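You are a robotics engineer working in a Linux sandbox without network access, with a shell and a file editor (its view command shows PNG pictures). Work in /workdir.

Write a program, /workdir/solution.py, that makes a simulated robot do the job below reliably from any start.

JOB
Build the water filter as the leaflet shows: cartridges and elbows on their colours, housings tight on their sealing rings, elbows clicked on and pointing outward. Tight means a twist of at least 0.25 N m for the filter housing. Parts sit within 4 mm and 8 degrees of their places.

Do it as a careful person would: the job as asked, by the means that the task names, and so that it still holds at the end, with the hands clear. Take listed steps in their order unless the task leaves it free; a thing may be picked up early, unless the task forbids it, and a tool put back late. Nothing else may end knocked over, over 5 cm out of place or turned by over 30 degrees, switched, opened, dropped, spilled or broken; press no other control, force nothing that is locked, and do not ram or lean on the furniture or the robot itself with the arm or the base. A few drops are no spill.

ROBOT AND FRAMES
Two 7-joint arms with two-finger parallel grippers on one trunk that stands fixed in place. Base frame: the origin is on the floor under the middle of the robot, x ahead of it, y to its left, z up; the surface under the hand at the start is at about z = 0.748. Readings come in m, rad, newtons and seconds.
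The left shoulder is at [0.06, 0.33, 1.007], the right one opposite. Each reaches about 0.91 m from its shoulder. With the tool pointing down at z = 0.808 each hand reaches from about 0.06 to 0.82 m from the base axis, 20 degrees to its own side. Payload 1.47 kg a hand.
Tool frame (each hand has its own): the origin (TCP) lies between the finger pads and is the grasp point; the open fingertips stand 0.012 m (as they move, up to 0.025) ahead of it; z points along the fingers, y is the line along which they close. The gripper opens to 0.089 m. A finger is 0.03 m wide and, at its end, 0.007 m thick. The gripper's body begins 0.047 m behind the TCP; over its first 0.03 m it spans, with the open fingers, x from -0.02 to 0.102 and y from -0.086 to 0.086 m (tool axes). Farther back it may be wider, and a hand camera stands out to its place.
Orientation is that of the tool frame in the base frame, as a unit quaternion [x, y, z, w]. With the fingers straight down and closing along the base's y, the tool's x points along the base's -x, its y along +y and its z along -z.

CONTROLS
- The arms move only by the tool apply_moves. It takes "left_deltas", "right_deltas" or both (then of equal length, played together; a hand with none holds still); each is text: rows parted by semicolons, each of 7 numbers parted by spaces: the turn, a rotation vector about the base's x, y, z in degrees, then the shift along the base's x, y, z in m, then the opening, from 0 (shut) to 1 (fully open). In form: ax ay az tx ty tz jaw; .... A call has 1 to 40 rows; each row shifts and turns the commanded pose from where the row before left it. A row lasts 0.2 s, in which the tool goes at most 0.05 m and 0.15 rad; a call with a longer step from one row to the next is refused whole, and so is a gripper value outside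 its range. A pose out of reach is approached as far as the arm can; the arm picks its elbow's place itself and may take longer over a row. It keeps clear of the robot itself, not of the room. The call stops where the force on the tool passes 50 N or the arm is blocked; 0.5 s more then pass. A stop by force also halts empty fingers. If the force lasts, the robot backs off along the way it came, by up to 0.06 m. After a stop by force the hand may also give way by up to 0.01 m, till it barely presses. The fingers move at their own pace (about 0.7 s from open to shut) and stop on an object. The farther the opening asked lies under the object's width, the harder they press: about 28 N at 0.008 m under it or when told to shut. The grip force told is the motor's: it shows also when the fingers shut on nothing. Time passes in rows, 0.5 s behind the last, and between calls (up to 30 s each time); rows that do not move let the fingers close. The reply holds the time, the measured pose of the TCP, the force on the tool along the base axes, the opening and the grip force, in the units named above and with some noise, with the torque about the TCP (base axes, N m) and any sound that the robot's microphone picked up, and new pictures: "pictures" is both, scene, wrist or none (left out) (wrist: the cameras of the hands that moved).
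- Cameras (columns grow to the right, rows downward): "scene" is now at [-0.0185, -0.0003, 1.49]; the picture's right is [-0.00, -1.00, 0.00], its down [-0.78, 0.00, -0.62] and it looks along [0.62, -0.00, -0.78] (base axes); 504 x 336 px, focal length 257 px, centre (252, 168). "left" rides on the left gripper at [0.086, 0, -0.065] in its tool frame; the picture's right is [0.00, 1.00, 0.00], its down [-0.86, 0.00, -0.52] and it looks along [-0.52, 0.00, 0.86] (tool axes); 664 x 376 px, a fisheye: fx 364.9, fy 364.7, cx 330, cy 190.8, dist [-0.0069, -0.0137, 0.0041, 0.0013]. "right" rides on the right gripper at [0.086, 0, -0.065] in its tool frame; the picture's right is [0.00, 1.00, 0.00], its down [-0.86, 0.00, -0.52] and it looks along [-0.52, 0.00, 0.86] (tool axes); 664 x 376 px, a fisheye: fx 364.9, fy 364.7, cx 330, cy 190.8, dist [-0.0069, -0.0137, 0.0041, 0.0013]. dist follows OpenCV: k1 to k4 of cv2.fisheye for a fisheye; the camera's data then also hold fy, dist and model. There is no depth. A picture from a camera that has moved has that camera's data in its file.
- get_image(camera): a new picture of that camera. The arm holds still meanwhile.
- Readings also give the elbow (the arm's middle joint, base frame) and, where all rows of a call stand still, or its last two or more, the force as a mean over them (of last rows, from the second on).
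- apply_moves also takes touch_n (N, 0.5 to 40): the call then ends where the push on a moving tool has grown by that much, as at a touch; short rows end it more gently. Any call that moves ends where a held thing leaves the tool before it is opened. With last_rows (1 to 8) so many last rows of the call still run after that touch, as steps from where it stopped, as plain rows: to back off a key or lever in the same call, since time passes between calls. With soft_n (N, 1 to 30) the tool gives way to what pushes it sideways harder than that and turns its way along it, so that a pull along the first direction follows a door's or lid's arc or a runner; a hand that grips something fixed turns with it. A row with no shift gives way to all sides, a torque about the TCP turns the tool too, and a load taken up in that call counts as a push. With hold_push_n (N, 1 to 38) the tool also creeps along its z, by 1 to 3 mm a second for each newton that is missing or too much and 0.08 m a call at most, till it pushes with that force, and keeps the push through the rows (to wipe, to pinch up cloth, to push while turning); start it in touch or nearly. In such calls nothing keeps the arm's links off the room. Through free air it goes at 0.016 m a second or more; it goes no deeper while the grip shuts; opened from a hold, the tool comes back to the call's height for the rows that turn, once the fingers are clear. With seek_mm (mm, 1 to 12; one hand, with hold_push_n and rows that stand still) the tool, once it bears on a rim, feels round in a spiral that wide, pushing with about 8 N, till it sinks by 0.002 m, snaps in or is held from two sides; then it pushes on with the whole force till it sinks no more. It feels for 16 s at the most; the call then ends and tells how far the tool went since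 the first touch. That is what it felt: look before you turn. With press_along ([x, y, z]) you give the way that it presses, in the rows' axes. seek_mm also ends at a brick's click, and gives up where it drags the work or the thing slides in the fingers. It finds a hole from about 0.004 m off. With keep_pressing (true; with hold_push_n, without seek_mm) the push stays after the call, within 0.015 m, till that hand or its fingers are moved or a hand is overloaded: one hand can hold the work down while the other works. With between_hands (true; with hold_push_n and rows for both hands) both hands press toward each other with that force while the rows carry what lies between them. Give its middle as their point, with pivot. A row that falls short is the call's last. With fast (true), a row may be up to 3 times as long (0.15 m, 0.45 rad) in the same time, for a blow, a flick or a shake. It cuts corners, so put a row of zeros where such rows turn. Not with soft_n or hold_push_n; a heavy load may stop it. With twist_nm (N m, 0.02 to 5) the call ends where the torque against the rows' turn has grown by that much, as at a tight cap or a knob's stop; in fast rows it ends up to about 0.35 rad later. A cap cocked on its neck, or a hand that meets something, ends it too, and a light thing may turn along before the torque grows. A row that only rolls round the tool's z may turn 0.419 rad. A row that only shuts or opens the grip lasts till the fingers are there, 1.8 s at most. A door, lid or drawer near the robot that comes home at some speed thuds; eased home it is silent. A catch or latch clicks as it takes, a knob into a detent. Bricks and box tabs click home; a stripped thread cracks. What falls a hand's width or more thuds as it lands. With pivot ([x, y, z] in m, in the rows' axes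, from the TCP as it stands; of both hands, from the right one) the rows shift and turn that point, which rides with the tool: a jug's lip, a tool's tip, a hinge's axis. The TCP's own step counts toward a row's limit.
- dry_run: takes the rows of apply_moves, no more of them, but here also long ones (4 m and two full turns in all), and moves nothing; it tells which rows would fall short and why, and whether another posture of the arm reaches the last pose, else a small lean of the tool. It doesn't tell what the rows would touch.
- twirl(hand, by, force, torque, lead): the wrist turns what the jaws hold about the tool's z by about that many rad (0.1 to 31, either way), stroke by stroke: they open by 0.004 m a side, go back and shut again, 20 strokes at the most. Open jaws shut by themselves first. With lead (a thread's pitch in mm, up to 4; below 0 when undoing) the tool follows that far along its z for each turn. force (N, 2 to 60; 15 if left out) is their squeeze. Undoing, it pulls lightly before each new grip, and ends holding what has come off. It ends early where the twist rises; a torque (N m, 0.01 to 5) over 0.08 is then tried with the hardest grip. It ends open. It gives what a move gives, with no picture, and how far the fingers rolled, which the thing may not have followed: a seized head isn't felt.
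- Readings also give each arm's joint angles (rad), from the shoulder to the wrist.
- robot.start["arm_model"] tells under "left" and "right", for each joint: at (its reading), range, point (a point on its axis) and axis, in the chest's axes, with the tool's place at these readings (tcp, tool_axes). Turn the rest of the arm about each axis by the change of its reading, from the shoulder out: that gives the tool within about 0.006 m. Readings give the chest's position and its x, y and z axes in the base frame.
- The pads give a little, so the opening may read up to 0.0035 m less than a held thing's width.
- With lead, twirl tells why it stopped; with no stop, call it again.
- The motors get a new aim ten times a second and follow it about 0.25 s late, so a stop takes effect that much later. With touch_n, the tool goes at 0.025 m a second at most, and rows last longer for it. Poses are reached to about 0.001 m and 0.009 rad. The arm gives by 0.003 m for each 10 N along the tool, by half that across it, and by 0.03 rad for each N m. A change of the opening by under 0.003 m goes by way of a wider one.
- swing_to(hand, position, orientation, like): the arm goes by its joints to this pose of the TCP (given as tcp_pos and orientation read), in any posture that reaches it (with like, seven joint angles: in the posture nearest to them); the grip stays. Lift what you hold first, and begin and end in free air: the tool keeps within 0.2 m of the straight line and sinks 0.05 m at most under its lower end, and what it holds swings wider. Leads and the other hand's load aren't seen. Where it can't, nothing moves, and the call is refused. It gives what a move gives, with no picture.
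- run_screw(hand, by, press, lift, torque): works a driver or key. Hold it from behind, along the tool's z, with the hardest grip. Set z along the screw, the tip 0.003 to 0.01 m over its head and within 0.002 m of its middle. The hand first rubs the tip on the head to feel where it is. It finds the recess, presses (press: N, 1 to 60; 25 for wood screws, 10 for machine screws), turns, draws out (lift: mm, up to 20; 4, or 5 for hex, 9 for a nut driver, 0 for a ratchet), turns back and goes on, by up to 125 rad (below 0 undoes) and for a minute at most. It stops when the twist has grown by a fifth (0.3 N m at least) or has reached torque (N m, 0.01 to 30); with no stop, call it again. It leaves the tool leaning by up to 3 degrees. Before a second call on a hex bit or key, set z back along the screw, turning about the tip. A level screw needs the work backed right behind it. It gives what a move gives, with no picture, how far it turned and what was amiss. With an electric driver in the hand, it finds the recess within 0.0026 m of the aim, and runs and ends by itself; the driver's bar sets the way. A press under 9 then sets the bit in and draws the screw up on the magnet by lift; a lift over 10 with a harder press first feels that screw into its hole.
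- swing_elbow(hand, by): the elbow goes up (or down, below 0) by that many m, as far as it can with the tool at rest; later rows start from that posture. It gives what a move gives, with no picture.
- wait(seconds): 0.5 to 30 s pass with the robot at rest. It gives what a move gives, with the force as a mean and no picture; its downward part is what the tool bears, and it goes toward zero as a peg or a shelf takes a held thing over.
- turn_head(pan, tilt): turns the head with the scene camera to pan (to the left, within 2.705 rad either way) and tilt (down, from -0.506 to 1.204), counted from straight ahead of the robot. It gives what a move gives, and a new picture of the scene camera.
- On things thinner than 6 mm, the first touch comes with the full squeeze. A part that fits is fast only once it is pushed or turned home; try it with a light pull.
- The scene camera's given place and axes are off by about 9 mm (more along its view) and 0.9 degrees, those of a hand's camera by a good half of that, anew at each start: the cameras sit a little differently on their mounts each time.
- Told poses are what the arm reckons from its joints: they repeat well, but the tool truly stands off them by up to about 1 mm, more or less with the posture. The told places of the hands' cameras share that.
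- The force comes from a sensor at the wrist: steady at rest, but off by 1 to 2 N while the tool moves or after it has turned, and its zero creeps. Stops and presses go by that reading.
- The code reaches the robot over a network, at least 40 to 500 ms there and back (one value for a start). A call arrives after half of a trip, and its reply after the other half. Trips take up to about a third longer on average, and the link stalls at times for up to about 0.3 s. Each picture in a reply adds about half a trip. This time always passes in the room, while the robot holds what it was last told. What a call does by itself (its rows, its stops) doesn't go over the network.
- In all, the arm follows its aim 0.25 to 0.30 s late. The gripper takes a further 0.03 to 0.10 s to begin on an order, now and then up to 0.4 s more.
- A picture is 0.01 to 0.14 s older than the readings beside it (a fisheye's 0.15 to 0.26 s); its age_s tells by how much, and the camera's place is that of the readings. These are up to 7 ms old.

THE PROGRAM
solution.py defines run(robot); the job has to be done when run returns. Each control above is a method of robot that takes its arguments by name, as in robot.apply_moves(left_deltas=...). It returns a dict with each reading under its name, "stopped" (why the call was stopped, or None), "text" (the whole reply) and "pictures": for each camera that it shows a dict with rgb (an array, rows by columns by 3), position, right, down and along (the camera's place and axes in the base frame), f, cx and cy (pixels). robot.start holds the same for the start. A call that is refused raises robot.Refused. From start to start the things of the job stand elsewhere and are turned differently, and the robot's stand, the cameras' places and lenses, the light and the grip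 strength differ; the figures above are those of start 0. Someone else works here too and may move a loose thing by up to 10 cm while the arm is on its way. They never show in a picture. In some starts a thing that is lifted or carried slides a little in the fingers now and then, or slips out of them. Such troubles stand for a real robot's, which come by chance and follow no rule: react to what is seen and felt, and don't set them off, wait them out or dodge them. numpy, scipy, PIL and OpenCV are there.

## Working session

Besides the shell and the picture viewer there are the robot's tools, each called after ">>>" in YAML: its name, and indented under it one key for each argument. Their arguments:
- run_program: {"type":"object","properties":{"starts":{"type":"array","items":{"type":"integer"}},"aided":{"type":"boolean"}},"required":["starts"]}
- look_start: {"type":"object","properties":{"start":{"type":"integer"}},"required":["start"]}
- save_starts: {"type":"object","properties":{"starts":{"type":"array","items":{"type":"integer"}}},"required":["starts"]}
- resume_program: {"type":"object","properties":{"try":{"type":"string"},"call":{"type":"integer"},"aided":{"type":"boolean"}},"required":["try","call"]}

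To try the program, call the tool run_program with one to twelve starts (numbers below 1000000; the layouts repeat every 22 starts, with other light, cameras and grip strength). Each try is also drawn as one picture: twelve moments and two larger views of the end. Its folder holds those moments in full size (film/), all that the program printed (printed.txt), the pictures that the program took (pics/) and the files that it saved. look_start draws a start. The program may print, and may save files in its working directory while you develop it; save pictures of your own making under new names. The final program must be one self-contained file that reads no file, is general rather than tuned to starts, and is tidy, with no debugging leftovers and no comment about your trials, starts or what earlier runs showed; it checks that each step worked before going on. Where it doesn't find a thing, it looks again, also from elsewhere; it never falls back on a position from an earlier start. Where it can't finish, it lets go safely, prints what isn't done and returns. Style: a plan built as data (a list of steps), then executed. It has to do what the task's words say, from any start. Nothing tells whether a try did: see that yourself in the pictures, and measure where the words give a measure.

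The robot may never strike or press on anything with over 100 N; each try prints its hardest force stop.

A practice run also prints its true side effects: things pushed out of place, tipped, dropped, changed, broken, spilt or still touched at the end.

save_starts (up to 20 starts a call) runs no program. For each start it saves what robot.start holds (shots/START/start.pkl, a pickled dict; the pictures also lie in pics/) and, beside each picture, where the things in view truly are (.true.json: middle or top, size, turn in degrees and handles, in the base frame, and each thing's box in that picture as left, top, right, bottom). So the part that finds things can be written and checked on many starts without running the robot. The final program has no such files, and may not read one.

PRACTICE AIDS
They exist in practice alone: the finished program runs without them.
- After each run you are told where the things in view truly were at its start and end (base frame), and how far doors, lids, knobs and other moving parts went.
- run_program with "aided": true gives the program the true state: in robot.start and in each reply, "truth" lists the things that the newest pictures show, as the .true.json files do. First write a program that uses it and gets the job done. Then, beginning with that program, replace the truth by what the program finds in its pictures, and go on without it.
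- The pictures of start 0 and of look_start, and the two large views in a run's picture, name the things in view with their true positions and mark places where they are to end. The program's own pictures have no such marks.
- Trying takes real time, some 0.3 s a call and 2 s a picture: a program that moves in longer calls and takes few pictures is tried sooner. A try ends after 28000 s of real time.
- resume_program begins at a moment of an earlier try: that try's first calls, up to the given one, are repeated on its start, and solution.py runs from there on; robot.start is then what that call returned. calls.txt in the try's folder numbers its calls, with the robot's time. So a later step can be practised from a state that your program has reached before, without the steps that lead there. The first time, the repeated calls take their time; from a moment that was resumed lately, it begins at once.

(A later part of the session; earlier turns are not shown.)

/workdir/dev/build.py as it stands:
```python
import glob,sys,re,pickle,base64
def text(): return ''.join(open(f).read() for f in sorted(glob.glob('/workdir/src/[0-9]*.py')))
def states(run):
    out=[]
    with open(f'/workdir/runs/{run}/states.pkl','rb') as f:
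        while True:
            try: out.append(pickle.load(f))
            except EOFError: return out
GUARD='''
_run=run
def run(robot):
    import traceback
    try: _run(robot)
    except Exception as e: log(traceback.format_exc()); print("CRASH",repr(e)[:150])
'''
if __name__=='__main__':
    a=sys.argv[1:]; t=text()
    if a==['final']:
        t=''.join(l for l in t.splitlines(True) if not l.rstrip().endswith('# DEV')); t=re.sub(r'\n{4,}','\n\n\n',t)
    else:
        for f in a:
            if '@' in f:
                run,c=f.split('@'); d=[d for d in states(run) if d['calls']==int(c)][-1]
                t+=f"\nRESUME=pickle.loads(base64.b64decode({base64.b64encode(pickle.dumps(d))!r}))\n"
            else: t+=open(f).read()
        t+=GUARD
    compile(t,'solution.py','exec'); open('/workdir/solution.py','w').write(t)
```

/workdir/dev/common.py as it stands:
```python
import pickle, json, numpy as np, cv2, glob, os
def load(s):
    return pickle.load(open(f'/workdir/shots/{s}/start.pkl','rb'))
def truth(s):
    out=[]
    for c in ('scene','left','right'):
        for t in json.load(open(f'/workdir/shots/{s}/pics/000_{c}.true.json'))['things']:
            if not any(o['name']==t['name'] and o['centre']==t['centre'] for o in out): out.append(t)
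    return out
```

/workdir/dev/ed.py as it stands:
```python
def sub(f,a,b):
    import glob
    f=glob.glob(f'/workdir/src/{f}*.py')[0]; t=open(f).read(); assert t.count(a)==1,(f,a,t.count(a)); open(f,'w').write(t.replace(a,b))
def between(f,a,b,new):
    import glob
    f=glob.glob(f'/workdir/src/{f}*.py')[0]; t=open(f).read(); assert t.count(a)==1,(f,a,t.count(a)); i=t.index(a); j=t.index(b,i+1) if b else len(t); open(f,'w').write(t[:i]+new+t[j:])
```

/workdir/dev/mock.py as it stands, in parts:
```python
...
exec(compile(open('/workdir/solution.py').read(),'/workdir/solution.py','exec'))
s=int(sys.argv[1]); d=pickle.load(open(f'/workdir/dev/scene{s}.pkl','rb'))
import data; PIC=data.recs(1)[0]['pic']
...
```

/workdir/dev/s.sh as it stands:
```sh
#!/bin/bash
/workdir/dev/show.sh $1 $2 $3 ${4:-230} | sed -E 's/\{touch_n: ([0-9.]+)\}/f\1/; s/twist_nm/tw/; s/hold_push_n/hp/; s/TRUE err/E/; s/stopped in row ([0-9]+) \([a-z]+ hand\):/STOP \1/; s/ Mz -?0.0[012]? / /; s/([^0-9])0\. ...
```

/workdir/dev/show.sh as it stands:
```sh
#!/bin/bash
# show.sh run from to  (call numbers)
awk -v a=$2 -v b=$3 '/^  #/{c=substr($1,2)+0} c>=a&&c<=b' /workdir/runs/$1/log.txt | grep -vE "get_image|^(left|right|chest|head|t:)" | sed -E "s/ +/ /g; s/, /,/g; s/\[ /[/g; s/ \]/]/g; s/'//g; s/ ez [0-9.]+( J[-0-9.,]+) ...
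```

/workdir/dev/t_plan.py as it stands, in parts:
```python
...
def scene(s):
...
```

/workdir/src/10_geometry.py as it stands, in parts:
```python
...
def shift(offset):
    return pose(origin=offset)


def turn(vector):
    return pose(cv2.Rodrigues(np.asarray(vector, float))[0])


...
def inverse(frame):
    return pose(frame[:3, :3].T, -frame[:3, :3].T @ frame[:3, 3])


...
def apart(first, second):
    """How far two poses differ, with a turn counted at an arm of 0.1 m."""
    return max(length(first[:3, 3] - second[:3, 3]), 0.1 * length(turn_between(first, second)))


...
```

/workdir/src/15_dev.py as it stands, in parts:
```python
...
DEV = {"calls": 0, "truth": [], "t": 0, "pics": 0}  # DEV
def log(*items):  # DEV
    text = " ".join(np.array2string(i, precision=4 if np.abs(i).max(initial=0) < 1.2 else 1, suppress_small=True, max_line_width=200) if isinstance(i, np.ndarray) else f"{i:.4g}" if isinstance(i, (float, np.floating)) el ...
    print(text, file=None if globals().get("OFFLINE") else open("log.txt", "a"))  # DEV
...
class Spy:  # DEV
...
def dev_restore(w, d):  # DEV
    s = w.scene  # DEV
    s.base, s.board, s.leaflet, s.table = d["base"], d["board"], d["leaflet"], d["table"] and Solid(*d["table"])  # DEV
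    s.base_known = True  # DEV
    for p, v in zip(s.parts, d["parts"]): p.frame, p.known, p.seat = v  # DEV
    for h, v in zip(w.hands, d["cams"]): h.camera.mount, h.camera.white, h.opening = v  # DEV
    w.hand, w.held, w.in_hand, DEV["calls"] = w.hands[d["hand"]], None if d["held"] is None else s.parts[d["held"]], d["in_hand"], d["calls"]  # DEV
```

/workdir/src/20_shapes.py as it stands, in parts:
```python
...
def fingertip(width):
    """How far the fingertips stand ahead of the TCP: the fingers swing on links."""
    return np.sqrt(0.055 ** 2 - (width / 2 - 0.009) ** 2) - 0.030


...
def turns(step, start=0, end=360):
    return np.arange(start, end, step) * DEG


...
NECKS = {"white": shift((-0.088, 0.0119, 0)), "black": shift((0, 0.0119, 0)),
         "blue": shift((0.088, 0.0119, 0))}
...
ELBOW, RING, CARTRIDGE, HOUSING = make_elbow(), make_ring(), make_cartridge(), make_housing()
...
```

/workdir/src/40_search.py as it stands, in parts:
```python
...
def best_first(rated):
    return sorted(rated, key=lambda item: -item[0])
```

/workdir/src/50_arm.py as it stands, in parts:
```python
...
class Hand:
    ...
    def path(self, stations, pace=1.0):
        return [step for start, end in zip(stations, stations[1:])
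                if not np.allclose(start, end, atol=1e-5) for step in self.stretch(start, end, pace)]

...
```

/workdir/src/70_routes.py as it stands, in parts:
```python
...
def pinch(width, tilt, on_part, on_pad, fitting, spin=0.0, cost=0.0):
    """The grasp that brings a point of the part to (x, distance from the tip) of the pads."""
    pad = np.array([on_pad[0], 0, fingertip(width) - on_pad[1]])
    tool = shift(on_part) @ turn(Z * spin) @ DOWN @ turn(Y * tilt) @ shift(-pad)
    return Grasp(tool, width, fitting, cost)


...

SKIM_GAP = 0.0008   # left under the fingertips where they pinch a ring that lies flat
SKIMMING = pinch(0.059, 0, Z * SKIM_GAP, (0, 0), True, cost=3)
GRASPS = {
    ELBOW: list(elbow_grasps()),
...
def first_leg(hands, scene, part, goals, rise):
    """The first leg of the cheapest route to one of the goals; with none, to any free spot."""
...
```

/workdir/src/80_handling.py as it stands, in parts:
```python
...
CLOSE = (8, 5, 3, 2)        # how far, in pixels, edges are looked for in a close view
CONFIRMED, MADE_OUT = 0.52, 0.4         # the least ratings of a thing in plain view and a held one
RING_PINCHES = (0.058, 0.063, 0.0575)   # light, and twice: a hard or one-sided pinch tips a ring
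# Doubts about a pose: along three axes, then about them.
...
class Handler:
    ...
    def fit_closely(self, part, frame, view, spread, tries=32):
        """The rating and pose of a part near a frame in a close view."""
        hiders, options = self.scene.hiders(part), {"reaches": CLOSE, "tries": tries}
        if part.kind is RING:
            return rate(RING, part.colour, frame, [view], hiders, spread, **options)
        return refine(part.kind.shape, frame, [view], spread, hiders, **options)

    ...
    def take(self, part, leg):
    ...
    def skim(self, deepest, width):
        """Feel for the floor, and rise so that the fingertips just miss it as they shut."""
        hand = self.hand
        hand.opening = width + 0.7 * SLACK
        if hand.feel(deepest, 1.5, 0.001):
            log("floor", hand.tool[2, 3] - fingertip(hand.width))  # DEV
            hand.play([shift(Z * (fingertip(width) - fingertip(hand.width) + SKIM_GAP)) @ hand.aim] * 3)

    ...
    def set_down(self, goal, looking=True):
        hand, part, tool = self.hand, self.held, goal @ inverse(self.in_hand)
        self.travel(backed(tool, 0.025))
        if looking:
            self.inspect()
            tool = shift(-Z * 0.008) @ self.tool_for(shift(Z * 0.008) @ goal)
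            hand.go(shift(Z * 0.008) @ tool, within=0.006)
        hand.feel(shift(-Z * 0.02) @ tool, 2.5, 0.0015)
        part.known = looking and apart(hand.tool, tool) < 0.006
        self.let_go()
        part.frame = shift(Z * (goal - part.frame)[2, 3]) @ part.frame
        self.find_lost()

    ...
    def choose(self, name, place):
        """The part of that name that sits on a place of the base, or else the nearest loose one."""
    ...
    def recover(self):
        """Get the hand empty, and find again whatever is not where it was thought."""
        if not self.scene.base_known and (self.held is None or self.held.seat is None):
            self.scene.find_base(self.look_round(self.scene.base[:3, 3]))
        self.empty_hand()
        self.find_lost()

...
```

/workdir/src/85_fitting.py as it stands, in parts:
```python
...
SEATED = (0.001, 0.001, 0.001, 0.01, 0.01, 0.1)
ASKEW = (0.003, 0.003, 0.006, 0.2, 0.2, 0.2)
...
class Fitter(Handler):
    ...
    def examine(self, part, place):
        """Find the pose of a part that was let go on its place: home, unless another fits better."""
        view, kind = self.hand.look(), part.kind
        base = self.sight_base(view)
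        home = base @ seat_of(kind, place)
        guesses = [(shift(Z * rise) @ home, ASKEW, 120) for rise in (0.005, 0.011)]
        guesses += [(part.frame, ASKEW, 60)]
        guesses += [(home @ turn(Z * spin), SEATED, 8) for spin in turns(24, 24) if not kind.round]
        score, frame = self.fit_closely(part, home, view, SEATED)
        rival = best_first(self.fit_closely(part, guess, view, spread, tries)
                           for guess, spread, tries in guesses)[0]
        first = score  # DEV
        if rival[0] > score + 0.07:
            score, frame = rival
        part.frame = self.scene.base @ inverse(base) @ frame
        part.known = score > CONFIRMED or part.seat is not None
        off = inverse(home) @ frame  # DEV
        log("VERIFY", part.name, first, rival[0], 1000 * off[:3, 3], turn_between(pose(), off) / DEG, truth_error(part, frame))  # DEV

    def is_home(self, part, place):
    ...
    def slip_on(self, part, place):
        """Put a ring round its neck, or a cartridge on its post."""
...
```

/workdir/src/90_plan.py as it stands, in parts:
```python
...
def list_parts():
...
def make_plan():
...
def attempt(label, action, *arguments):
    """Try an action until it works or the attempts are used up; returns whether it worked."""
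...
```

```bash
cd /workdir && python - <<'EOF'
import sys; sys.path.insert(0,'/workdir/dev')
from ed import *
between('85','        guesses = [(shift(Z * rise) @ home','        part.frame = self.scene.base @ inverse(base)','''        score, frame = self.fit_closely(part, home, view, SEATED)
        first, rival = score, [0.]  # DEV
        if score < BEYOND_DOUBT:
            guesses = [(shift(Z * rise) @ home, ASKEW, 120) for rise in (0.005, 0.011)]
            guesses += [(part.frame, ASKEW, 60)]
            guesses += [(home @ turn(Z * spin), SEATED, 8) for spin in turns(24, 24) if not kind.round]
            rival = best_first(self.fit_closely(part, guess, view, spread, tries)
                               for guess, spread, tries in guesses)[0]
            if rival[0] > score + 0.12:
                score, frame = rival
''')
sub('80','''CONFIRMED, MADE_OUT = 0.52, 0.4         # the least ratings of a thing in plain view and a held one
''','''MADE_OUT, CONFIRMED, BEYOND_DOUBT = 0.4, 0.52, 0.66     # ratings of a fit in a close view
''')
EOF
python dev/build.py && cd dev && export OMP_NUM_THREADS=1 OPENBLAS_NUM_THREADS=1; timeout 250 python mock.py 3 2>&1 | grep -v "^  #" | cut -c1-150 | grep -v "^inspect\|^sight\|^line\|^lower\|^confirm\|^leg\|^VERIFY\|^stroke" | tail -40; timeout 320 python t_plan.py | cut -d'|' -f2- | cut -c1-200
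```

```text
SETBACK the blue elbow came off at a light pull
review white cartridge 0.9
review housing 0.9
pulled 0.026
click on the blue elbow at the blue spigot: the blue elbow came off at a light pull
SETBACK the blue elbow came off at a light pull
review white cartridge 0.9
review housing 0.9
pulled 0.026
click on the blue elbow at the blue spigot: the blue elbow came off at a light pull
SETBACK the blue elbow came off at a light pull
review white cartridge 0.9
review housing 0.9
pulled 0.026
click on the blue elbow at the blue spigot: the blue elbow came off at a light pull
SETBACK the blue elbow came off at a light pull
review white cartridge 0.9
review housing 0.9
pulled 0.026
click on the blue elbow at the blue spigot: the blue elbow came off at a light pull
SETBACK the blue elbow came off at a light pull
===== slip on the ring at the white neck
review white cartridge 0.9
review housing 0.9
===== slip on the ring at the black neck
===== slip on the ring at the blue neck
===== slip on the white cartridge at the white neck
===== slip on the black cartridge at the black neck
===== slip on the blue cartridge at the blue neck
===== screw on the housing at the black neck
turned 133.2
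===== screw on the housing at the white neck
turned 349.8
===== screw on the housing at the blue neck
turned 308.5
===== withdraw
Not done: click on the red elbow at the red spigot
Not done: click on the blue elbow at the blue spigot
Not done: look over the red elbow at the red spigot
Not done: look over the blue elbow at the blue spigot
 e l0(0.2,1.5) | e l30(0.1,1.6) | r l0(0.9,1.9) | r l0(0.9,2.1) | r r0(0.9,2.1) | c l15 | c l15 | c l15 | h r-60 r30 | h r30 | h r15 t=6
 e NONE | e l0(1.9,1.9) | r l0(1.2,1.9) | r l0(1.2,2.0) | r l0(1.0,2.3) | c l-45 | c l15 | c l15 | h r-60 l15 | h r45 l15 | h r120 l-30 t=17
 e r30 l0(0.1,1.6) | e l15(1.8,1.9) | r l0(1.0,1.9) | r l0(1.0,2.2) | r r0(1.0,2.0) | c l15 | c l15 | c l135 | h r-30 | h r30 | h r60 r15 t=12
 e r15 l0(0.2,1.7) | e l60 r-15(0.4,1.5) | r l15(1.2,2.8) | r r15(1.1,2.8) | r r0(1.2,2.2) | c r135 | c l30 | c r30 | h r30 | h r-60 l30 | h r15 t=16
 e l30(1.8,0.5) l0(0.0,1.5) | e l30(0.6,1.7) | r l0(1.1,2.1) | r l0(1.0,2.3) | r l15(1.0,2.8) | c l15 | c l135 | c l30 | h l15 | h l30 | h r30 t=8
 e l0(0.3,1.6) | e l15 r0(0.0,1.6) | r l0(1.0,1.9) | r l0(1.1,2.2) | r r0(1.0,2.0) | c l15 | c l15 | c l30 | h r-30(1.3,0.8) | h r105 l-30 | h r15 t=12
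 e l-15(0.1,1.6) | e r-90 r60 r0(0.0,1.6) | r l0(1.0,2.0) | r l0(1.1,2.3) | r r0(1.0,2.0) | c l15 | c l90 l135 | c l30 | h r15 | h r-60 l15 | h r105 r-30 t=20
 e r30(0.3,1.5) | e r0(0.0,1.5) | r l0(1.1,2.2) | r r0(2.9,2.0) | r r0(1.1,1.9) | c l15 | c l15 | c r15 | h r15 | h r-90 r-30 | h r105 r-30 t=10
 e l-15(0.2,1.5) | e l45 r0(0.0,1.6) | r l0(0.9,2.0) | r l0(0.9,2.2) | r r0(0.9,2.2) | c l105 l135 | c l15 | c l15 | h r30 | h r-30(0.8,1.8) | h r-30 t=10
 e l0(0.1,1.5) | e l15(0.2,1.4) | r l0(1.0,1.9) | r l0(1.0,1.9) | r l0(1.0,2.1) | c l0 | c l0 | c l30 | h r-90 l-30 | h l15 | h r30 t=6
 e r60 l-15(0.5,1.5) | e l60 l15(0.3,1.5) | r l0(1.1,1.9) | r l0(1.1,2.0) | r l0(1.1,2.3) | c l0 | c l15 | c l15 | h r30 | h l15 | h r15 t=12
 e r90 r60 l-15(0.1,1.5) | e l15(0.8,1.8) | r l0(1.0,1.9) | r l0(1.0,2.1) | r r0(1.1,2.1) | c l15 | c l120 l135 | c l15 | h r30 | h l15 | h r15 t=14
 e r15 l-15(0.6,1.5) | e l0(0.5,1.9) | r l0(0.9,1.9) | r l0(0.9,2.0) | r l0(1.0,2.3) | c l0 | c l15 | c l-90 l135 | h l15 | h l15 | h r15 t=10
 e l-15(0.1,1.5) | e l15 r-15(0.4,1.6) | r l0(0.9,2.3) | r l15(1.0,2.8) | r r15(1.0,2.8) | c l15 | c l15 | c l30 | h r30 | h r90 l-30 | h r30 t=14
 e r0 l-15(0.2,1.5) | e l45 r-15(0.2,1.6) | r l0(1.0,2.2) | r l15(1.0,2.8) | r r15(1.0,2.8) | c l15 | c l15 | c l30 | h r30 | h l15 | h r30 t=14
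 e r30(0.2,1.8) | e l30(1.7,1.6) | r l0(1.0,1.9) | r l0(1.0,2.2) | r r0(1.0,2.0) | c l15 | c l15 | c l15 | h r-30 | h r30 | h r15 t=7
 e l0(0.0,1.5) | e l15(0.3,1.5) | r l0(2.0,1.9) | r l0(1.2,1.9) | r l0(1.3,2.1) | c l0 | c l15 | c l15 | h r30 | h l30 | h r15 t=6
 e r0 r15(0.2,1.7) | e r-15(0.8,1.5) | r l0(1.1,2.1) | r r0(1.0,2.0) | r r0(1.0,1.9) | c r15 | c l15 | c l30 | h r15 | h r-30(1.3,0.9) | h r105 r-30 t=13
 e r15 l0(0.2,1.5) | e l30 l15(0.1,1.6) | r l0(1.1,2.0) | r l0(1.1,2.1) | r l0(1.0,2.3) | c l15 | c l15 | c l15 | h l15 | h l30 | h l30 t=14
 e r30 l0(0.1,1.5) | e l15 l30(0.2,1.6) | r l0(1.0,2.1) | r l15(1.8,2.8) | r l15(1.0,2.8) | c l15 | c l15 | c l15 | h l15 | h r45 l15 | h r30 t=14
 e r15(1.5,0.2) l0(0.3,1.6) | e l0 l30(0.2,1.8) | r l0(0.9,2.0) | r r0(1.0,2.2) | r r0(0.9,2.0) | c l15 | c l15 | c l-45 | h r-75 r-30 | h r30 | h r15 t=14
 e l30(0.4,1.7) | e l0 l-15(0.1,1.5) | r l0(1.0,2.1) | r l0(1.0,1.9) | r l0(1.0,1.9) | c l15 | c l60 l15 | c l15 | h r30 | h r15 | h r30 t=11
```

```bash
cd /workdir && grep -n -B3 "===== ring white" runs/016_start29/log.txt | cut -c1-80; cat > dev/x10.py <<'EOF'

def run(robot):
    global SKIM_GAP
    robot=Spy(robot); w=Fitter(robot,list_parts()); DEV['worker']=w; DEV['watch']='ring'; dev_restore(w,RESUME); DEV['step']=2
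    ring=w.choose('ring',NECKS['white'])
    for gap in (.0008,.0008,.0004,.0014):
        SKIM_GAP=gap; log('=====',gap)
        try:
            w.recover()
            leg=first_leg(w.hands,w.scene,ring,[],0); w.take(ring,leg); w.set_down(leg.end@inverse(leg.grasp.tool))
        except Setback as e: log('SETBACK',e)
    SKIM_GAP=.0008
    globals()['ATTEMPTS']=2
    step=make_plan()[2]
    attempt(step,lambda:(w.recover(),w.slip_on(ring,NECKS['white'])))
EOF
python dev/build.py dev/x10.py 016_start29@$(grep -B3 "===== ring white" runs/016_start29/log.txt | grep get_image | tr -dc 0-9)
```

```text
99-  #58 get_image
100-sight base 0.8968 [-0.3273  0.1522  0.1494] [0.1071 0.06   0.1639] TRUE err 
101-VERIFY blue elbow 0.7499 0.7606 [-0.4998  0.0216  1.1608] [-0.052  -0.3401  
102:===== ring white neck
```

>>> resume_program:
  try: "016_start29"
  call: 58
  aided: true

```text
start 29: the program ran to its end; ended at 338 s after 75 calls; force stops 0; side effects: none; picture: runs/023_start29/film.png
truly, at the start (base frame, m): filter base middle [0.67, -0.06, 0.79], turned -90.0 degrees; sealing ring middle [0.525, 0.03, 0.77], turned -90.0 degrees; white filter cartridge middle [0.5, 0.221, 0.8], turned 45.0 degrees; sealing ring middle [0.525, -0.06, 0.77], turned -90.0 degrees; black filter cartridge middle [0.608, 0.302, 0.788], turned -67.0 degrees; sealing ring middle [0.525, -0.15, 0.77], turned -90.0 degrees; blue filter cartridge middle [0.525, 0.108, 0.8], turned -69.0 degrees; filter housing middle [0.54, -0.376, 0.809], turned 57.0 degrees; filter housing middle [0.403, -0.26, 0.777], turned -85.0 degrees; filter housing middle [0.823, -0.389, 0.777], turned -109.0 degrees; red elbow connector middle [0.646, -0.271, 0.776], turned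 -77.0 degrees; blue elbow connector middle [0.44, -0.104, 0.764], turned 17.0 degrees; green draining board middle [0.62, -0.06, 0.758], turned -90.0 degrees; water filter leaflet middle [0.89, -0.066, 0.881], turned -90.0 degrees
truly, at the end (base frame, m): filter base middle [0.67, -0.06, 0.79], turned -90.0 degrees; sealing ring middle [0.682, 0.029, 0.798], turned 25.0 degrees; white filter cartridge middle [0.5, 0.221, 0.8], turned 45.0 degrees; sealing ring middle [0.525, -0.06, 0.77], turned -90.0 degrees; black filter cartridge middle [0.608, 0.302, 0.788], turned -67.0 degrees; sealing ring middle [0.525, -0.15, 0.77], turned -90.0 degrees; blue filter cartridge middle [0.525, 0.108, 0.8], turned -69.0 degrees; filter housing middle [0.54, -0.376, 0.809], turned 57.0 degrees; filter housing middle [0.403, -0.26, 0.777], turned -85.0 degrees; filter housing middle [0.823, -0.389, 0.777], turned -109.0 degrees; red elbow connector middle [0.652, 0.092, 0.816], turned -90.0 degrees; blue elbow connector middle [0.652, -0.211, 0.815], turned -90.0 degrees; green draining board middle [0.62, -0.06, 0.758], turned -90.0 degrees; water filter leaflet middle [0.89, -0.066, 0.881], turned -90.0 degrees
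```

```bash
cd /workdir && dev/s.sh 023_start29 58 140 150 | grep -v "w .06[23]\|n6 \|^sight\|^line" | cut -c1-135
```

```text
 #59 r n20 p [.3002,-.4197,1.0504] F [.2,-.1,.1] w .0295 .1 T[.525,-.15,.77] 0/-90
 #60 l n22 p [.5225,.0309,.8295] F [-.5,.8,-.4] Mz .03 w .0687 0 T[.525,.03,.77] 0/-90
confirm ring .831 [1.8 -1.6 .4] [.157 .105 .062] E [.2 -.1 1.7] at [.525,.03,.77] tilt 0/.4 yaw -90.0
 #62 l n11 f5 p [.5252,.0288,.7852] F [-.1,-.2,-.2] w .0687 .1 T[.525,.03,.77] 0/-90
 #63 l n2 p [.5252,.0288,.7854] F [.2,.0,.2] w .0588 1.7 T[.525,.03,.771] 2/-90
 #65 l n2 p [.5252,.0288,.7854] F [-.1,.1,.0] w .0588 2.1 T[.525,.03,.77] 0/-90
 #66 l n19 p [.3554,.0982,.7968] F [-.1,.0,-.1] w .0584 2.2 T[.355,.1,.782] 0/-85
inspect ring .784 [-.269 -.037 -.502] [.062 .575 -0.] E [.4 -.7 1.6] at [.355,.1,.782] tilt 0/.6 yaw -85.0
 #68 l n5 p [.3554,.0985,.7794] F [.0,.1,.1] w .0584 2.7 T[.355,.1,.765] 0/-85
 #69 l n21 f2.5 p [.3555,.0981,.7696] F [.0,.0,.3] w .0584 2.3 TOUCH 9 T[.355,.1,.755] 0/-85
 #70 l n2 p [.3555,.0981,.7696] F [-.1,-.2,.1] w .0685 .2 T[.355,.099,.75] 0/-84
 #71 l n7 p [.3555,.0981,.8148] F [.0,-.1,-.3] w .0685 .1 T[.355,.099,.75] 0/-84
===== .000
leg ring left tilt 15 w .059 cost .037 .036 .074 to [.356 .1 .756] [0. 0. 1.] False
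 #72 l n15 p [.3554,.1077,.8171] F [.0,-.2,.0] w .0685 .1 T[.355,.099,.75] 0/-84
confirm ring .898 [.1 .1 -5.2] [-1.002 .002 .101] E [.6 .5 3.1] at [.355,.099,.75] tilt 0/1.1 yaw -84.0
 #74 l n13 f5 p [.3552,.1076,.7707] F [-.8,.4,1.7] w .0685 .1 TOUCH 12 T[.355,.099,.75] 0/-84
SETBACK the ring did not let the fingers get round it
===== .000
 #76 l n23 p [.2638,.0184,.9878] F [-.3,.3,-.2] w .0888 .1 T[.355,.099,.75] 0/-84
 #77 l n3 p [.2622,.0173,.9875] F [-.3,.2,.0] w .0888 .1 T[.355,.099,.75] 0/-84
 #79 l n11 p [.2619,.1575,.9877] F [-.4,-.2,-.3] w .0888 0 T[.355,.099,.75] 0/-84
review housing .745
found dark line ring .892 [.355 .099 .748] [-.003 -.000 1.] False E [0. .9 1.1] at [.355,.099,.75] tilt 0/.2 yaw -84.0
leg ring left tilt 0 w .059 cost 3.052 3.05 6.102 to [.356 .1 .756] [0. 0. 1.] False
 #81 l n17 p [.3544,.1,.8163] F [.0,.1,-.4] w .0687 .1 T[.355,.099,.75] 0/-84
confirm ring .884 [.960 -.233 .653] [.127 .087 .042] E [1. .6 1.8] at [.355,.099,.75] tilt 0/.2 yaw -84.0
 #83 l n10 f5 p [.355,.1003,.7769] F [-.2,.1,.0] w .0687 .1 T[.355,.099,.75] 0/-84
 #84 l n13 f1.5 p [.3556,.1001,.7678] F [.0,.1,.1] w .0659 0 TOUCH 12 T[.355,.099,.75] 0/-84
floor .748
 #85 l n3 p [.3555,.1004,.7699] F [.1,.3,.1] w .0659 .1 T[.355,.099,.75] 0/-84
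 #86 l n2 p [.3555,.1004,.7699] F [.0,.0,-.2] w .0584 .9 T[.356,.1,.75] 0/-84
 #88 l n2 p [.3555,.1004,.7699] F [.2,.3,-.1] w .0584 2.4 T[.356,.1,.751] 0/-84
 #89 l n15 p [.3554,.1008,.8012] F [.1,.0,.1] w .0584 1.7 T[.355,.1,.782] 0/-84
inspect ring .798 [-.342 -.668 -.660] [-.449 .122 -.001] E [.8 .6 1.7] at [.355,.1,.782] tilt 0/.3 yaw -84.0
 #91 l n5 p [.3556,.1,.7837] F [-.1,.0,-.2] w .0584 2.5 T[.356,.1,.765] 0/-84
 #92 l n21 f2.5 p [.3554,.0998,.7696] F [.5,.1,.5] w .0584 2.5 TOUCH 11 T[.355,.1,.75] 0/-84
 #93 l n2 p [.3554,.0998,.7696] F [-.1,.0,.2] w .0685 0 T[.355,.1,.75] 0/-84
 #95 l n14 p [.2327,.0054,.988] F [-.3,.1,.0] w .0888 .1 T[.355,.1,.75] 0/-84
 #97 l n11 p [.233,.1458,.9875] F [-.3,-.4,.3] Mz .03 w .0888 0 T[.355,.1,.75] 0/-84
review housing .793
found dark line ring .895 [.354 .099 .748] [-.005 -.002 1.] False E [-.3 -.1 1.] at [.355,.1,.75] tilt 0/.4 yaw -84.0
===== .001
leg ring left tilt 0 w .059 cost 3.053 3.05 6.104 to [.356 .1 .756] [0. 0. 1.] False
 #99 l n17 p [.3543,.101,.8162] F [.0,-.1,.2] w .0687 0 T[.355,.1,.75] 0/-84
confirm ring .883 [1.007 .372 .994] [.009 .228 .070] E [.8 .3 2.] at [.355,.1,.75] tilt 0/.2 yaw -84.0
 #101 l n10 f5 p [.3553,.1008,.7761] F [-.1,.0,-.2] w .0687 0 T[.355,.1,.75] 0/-84
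 #102 l n13 f1.5 p [.3549,.1009,.7678] F [.3,-.1,.1] w .0659 0 TOUCH 11 T[.355,.1,.75] 0/-84
floor .748
 #103 l n3 p [.3549,.1009,.7707] F [.2,-.1,.0] w .0659 0 T[.355,.1,.75] 0/-84
 #104 l n2 p [.3551,.1007,.7709] F [.3,-.4,.9] w .0588 .9 T[.355,.1,.75] 0/-84
 #106 l n2 p [.3551,.1007,.771] F [-.3,.3,.5] w .0588 2.3 T[.355,.1,.75] 0/-84
 #107 l n20 p [.3566,.1004,.8018] F [-.1,.1,-.1] w .0575 0 {heard: thud} T[.34,.144,.75] 180/125
inspect ring .108 [-1.5 2.1 1.4] [10.4 9.5 0.] E [18.7 -43.7 32.] at [.34,.144,.75] tilt 180/14.0 yaw 125.0
inspect ring .203 [-14.4 7. 4.4] [30.4 39.4 0.] E [14.7 -41.6 35.1] at [.34,.144,.75] tilt 180/49.7 yaw 125.0
SETBACK the ring was not made out between the fingers
===== slip on the ring at the white neck
 #109 l n20 p [.3568,.1,.8022] F [.0,.0,.2] w .0575 .1 T[.34,.144,.75] 180/125
 #110 l n32 f2.5 p [.3571,.1007,.7697] F [-.3,.0,.7] w .0575 .1 TOUCH 23 T[.34,.144,.75] 180/125
 #111 l n2 p [.3571,.1007,.7697] F [-.1,-.2,.0] w .0676 .1 T[.34,.144,.75] 180/125
 #112 l n7 p [.3565,.0998,.8144] F [.0,-.2,-.2] w .0676 .1 T[.34,.144,.75] 180/125
 #113 l n18 p [.2718,.0509,.988] F [-.3,.0,-.2] w .0883 0 T[.34,.144,.75] 180/125
 #115 l n11 p [.2718,.1904,.9875] F [-.2,-.4,.0] Mz .03 w .0883 .2 T[.34,.144,.75] 180/125
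review housing .773
found dark line ring .971 [.339 .144 .748] [-.003 -.002 1.] False E [-.5 .3 1.1] at [.34,.144,.75] tilt 180/.2 yaw 125.0
leg ring left tilt 0 w .059 cost 3.012 4.545 7.557 to [.680 .029 .804] [0. 0. 1.] True
 #117 l n17 p [.3387,.1433,.8165] F [.1,.0,-.1] w .0696 .1 T[.34,.144,.75] 180/125
confirm ring .845 [.665 .028 1.106] [-.066 .234 .03] E [.2 .3 2.2] at [.34,.144,.75] tilt 180/.1 yaw 125.0
 #119 l n10 f5 p [.3396,.144,.7773] F [-.1,-.1,.0] w .0696 0 T[.34,.144,.75] 180/125
 #120 l n13 f1.5 p [.3396,.1437,.7672] F [-.1,-.2,.1] w .0664 .2 TOUCH 13 T[.34,.144,.75] 180/125
floor .747
 #121 l n3 p [.3396,.1437,.7696] F [.1,.1,.0] w .0664 0 T[.34,.144,.75] 180/125
 #122 l n2 p [.3396,.1437,.7696] F [-.1,.1,-.1] w .0588 .7 T[.34,.144,.75] 180/125
 #124 l n2 p [.3396,.1437,.7696] F [-.1,-.1,-.2] w .0588 1.9 T[.34,.144,.751] 179/125
 #125 l n27 p [.6801,.0299,.8543] F [.2,.0,.2] w .0588 2.3 T[.68,.029,.835] 179/25
inspect ring .751 [.165 .559 -.263] [.738 -.170 -.001] E [.4 -0. 2.2] at [.68,.029,.835] tilt 179/.9 yaw 25.0
inspect ring .773 [.135 .557 -.212] [.674 -.247 -.001] E [.1 -.4 1.9] at [.682,.029,.818] tilt 180/.1 yaw 25.0
 #129 l n5 p [.6821,.0295,.8372] F [.1,-.2,-.1] w .0588 2.5 T[.682,.029,.818] 180/25
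 #130 l n17 f3 p [.6819,.0294,.8179] F [-.2,.4,.5] w .0588 2 TOUCH 17 T[.682,.029,.799] 179/25
lowered ring .002
 #131 l n2 p [.682,.0294,.8179] F [.0,-.1,.1] w .0687 0 T[.682,.029,.798] 180/25
 #132 l n7 p [.6824,.0292,.8628] F [.0,-.1,-.1] w .0687 .1 T[.682,.029,.798] 180/25
VERIFY ring .871 0 [-.209 -.139 1.107] [-.046 -.059 .001] E [0. -.3 1.6] at [.682,.029,.798] tilt 180/.0 yaw 25.0
```

```bash
cd /workdir && python - <<'EOF'
import sys; sys.path.insert(0,'/workdir/dev')
from ed import *
sub('70','''SKIM_GAP = 0.0008   # left under the fingertips where they pinch a ring that lies flat
SKIMMING = pinch(0.059, 0, Z * SKIM_GAP, (0, 0), True, cost=3)
''','''SKIMMING = pinch(0.059, 0, Z * 0.002, (0, 0), True, cost=3)     # for a ring that lies flat
''')
sub('80','fingertip(hand.width) + SKIM_GAP)','fingertip(hand.width) + 0.0005)')
sub('80','part.known = looking and apart(hand.tool, tool) < 0.006','part.known = looking and part.kind is not RING and apart(hand.tool, tool) < 0.006')
EOF
python dev/build.py
```

```text
(no output)
```

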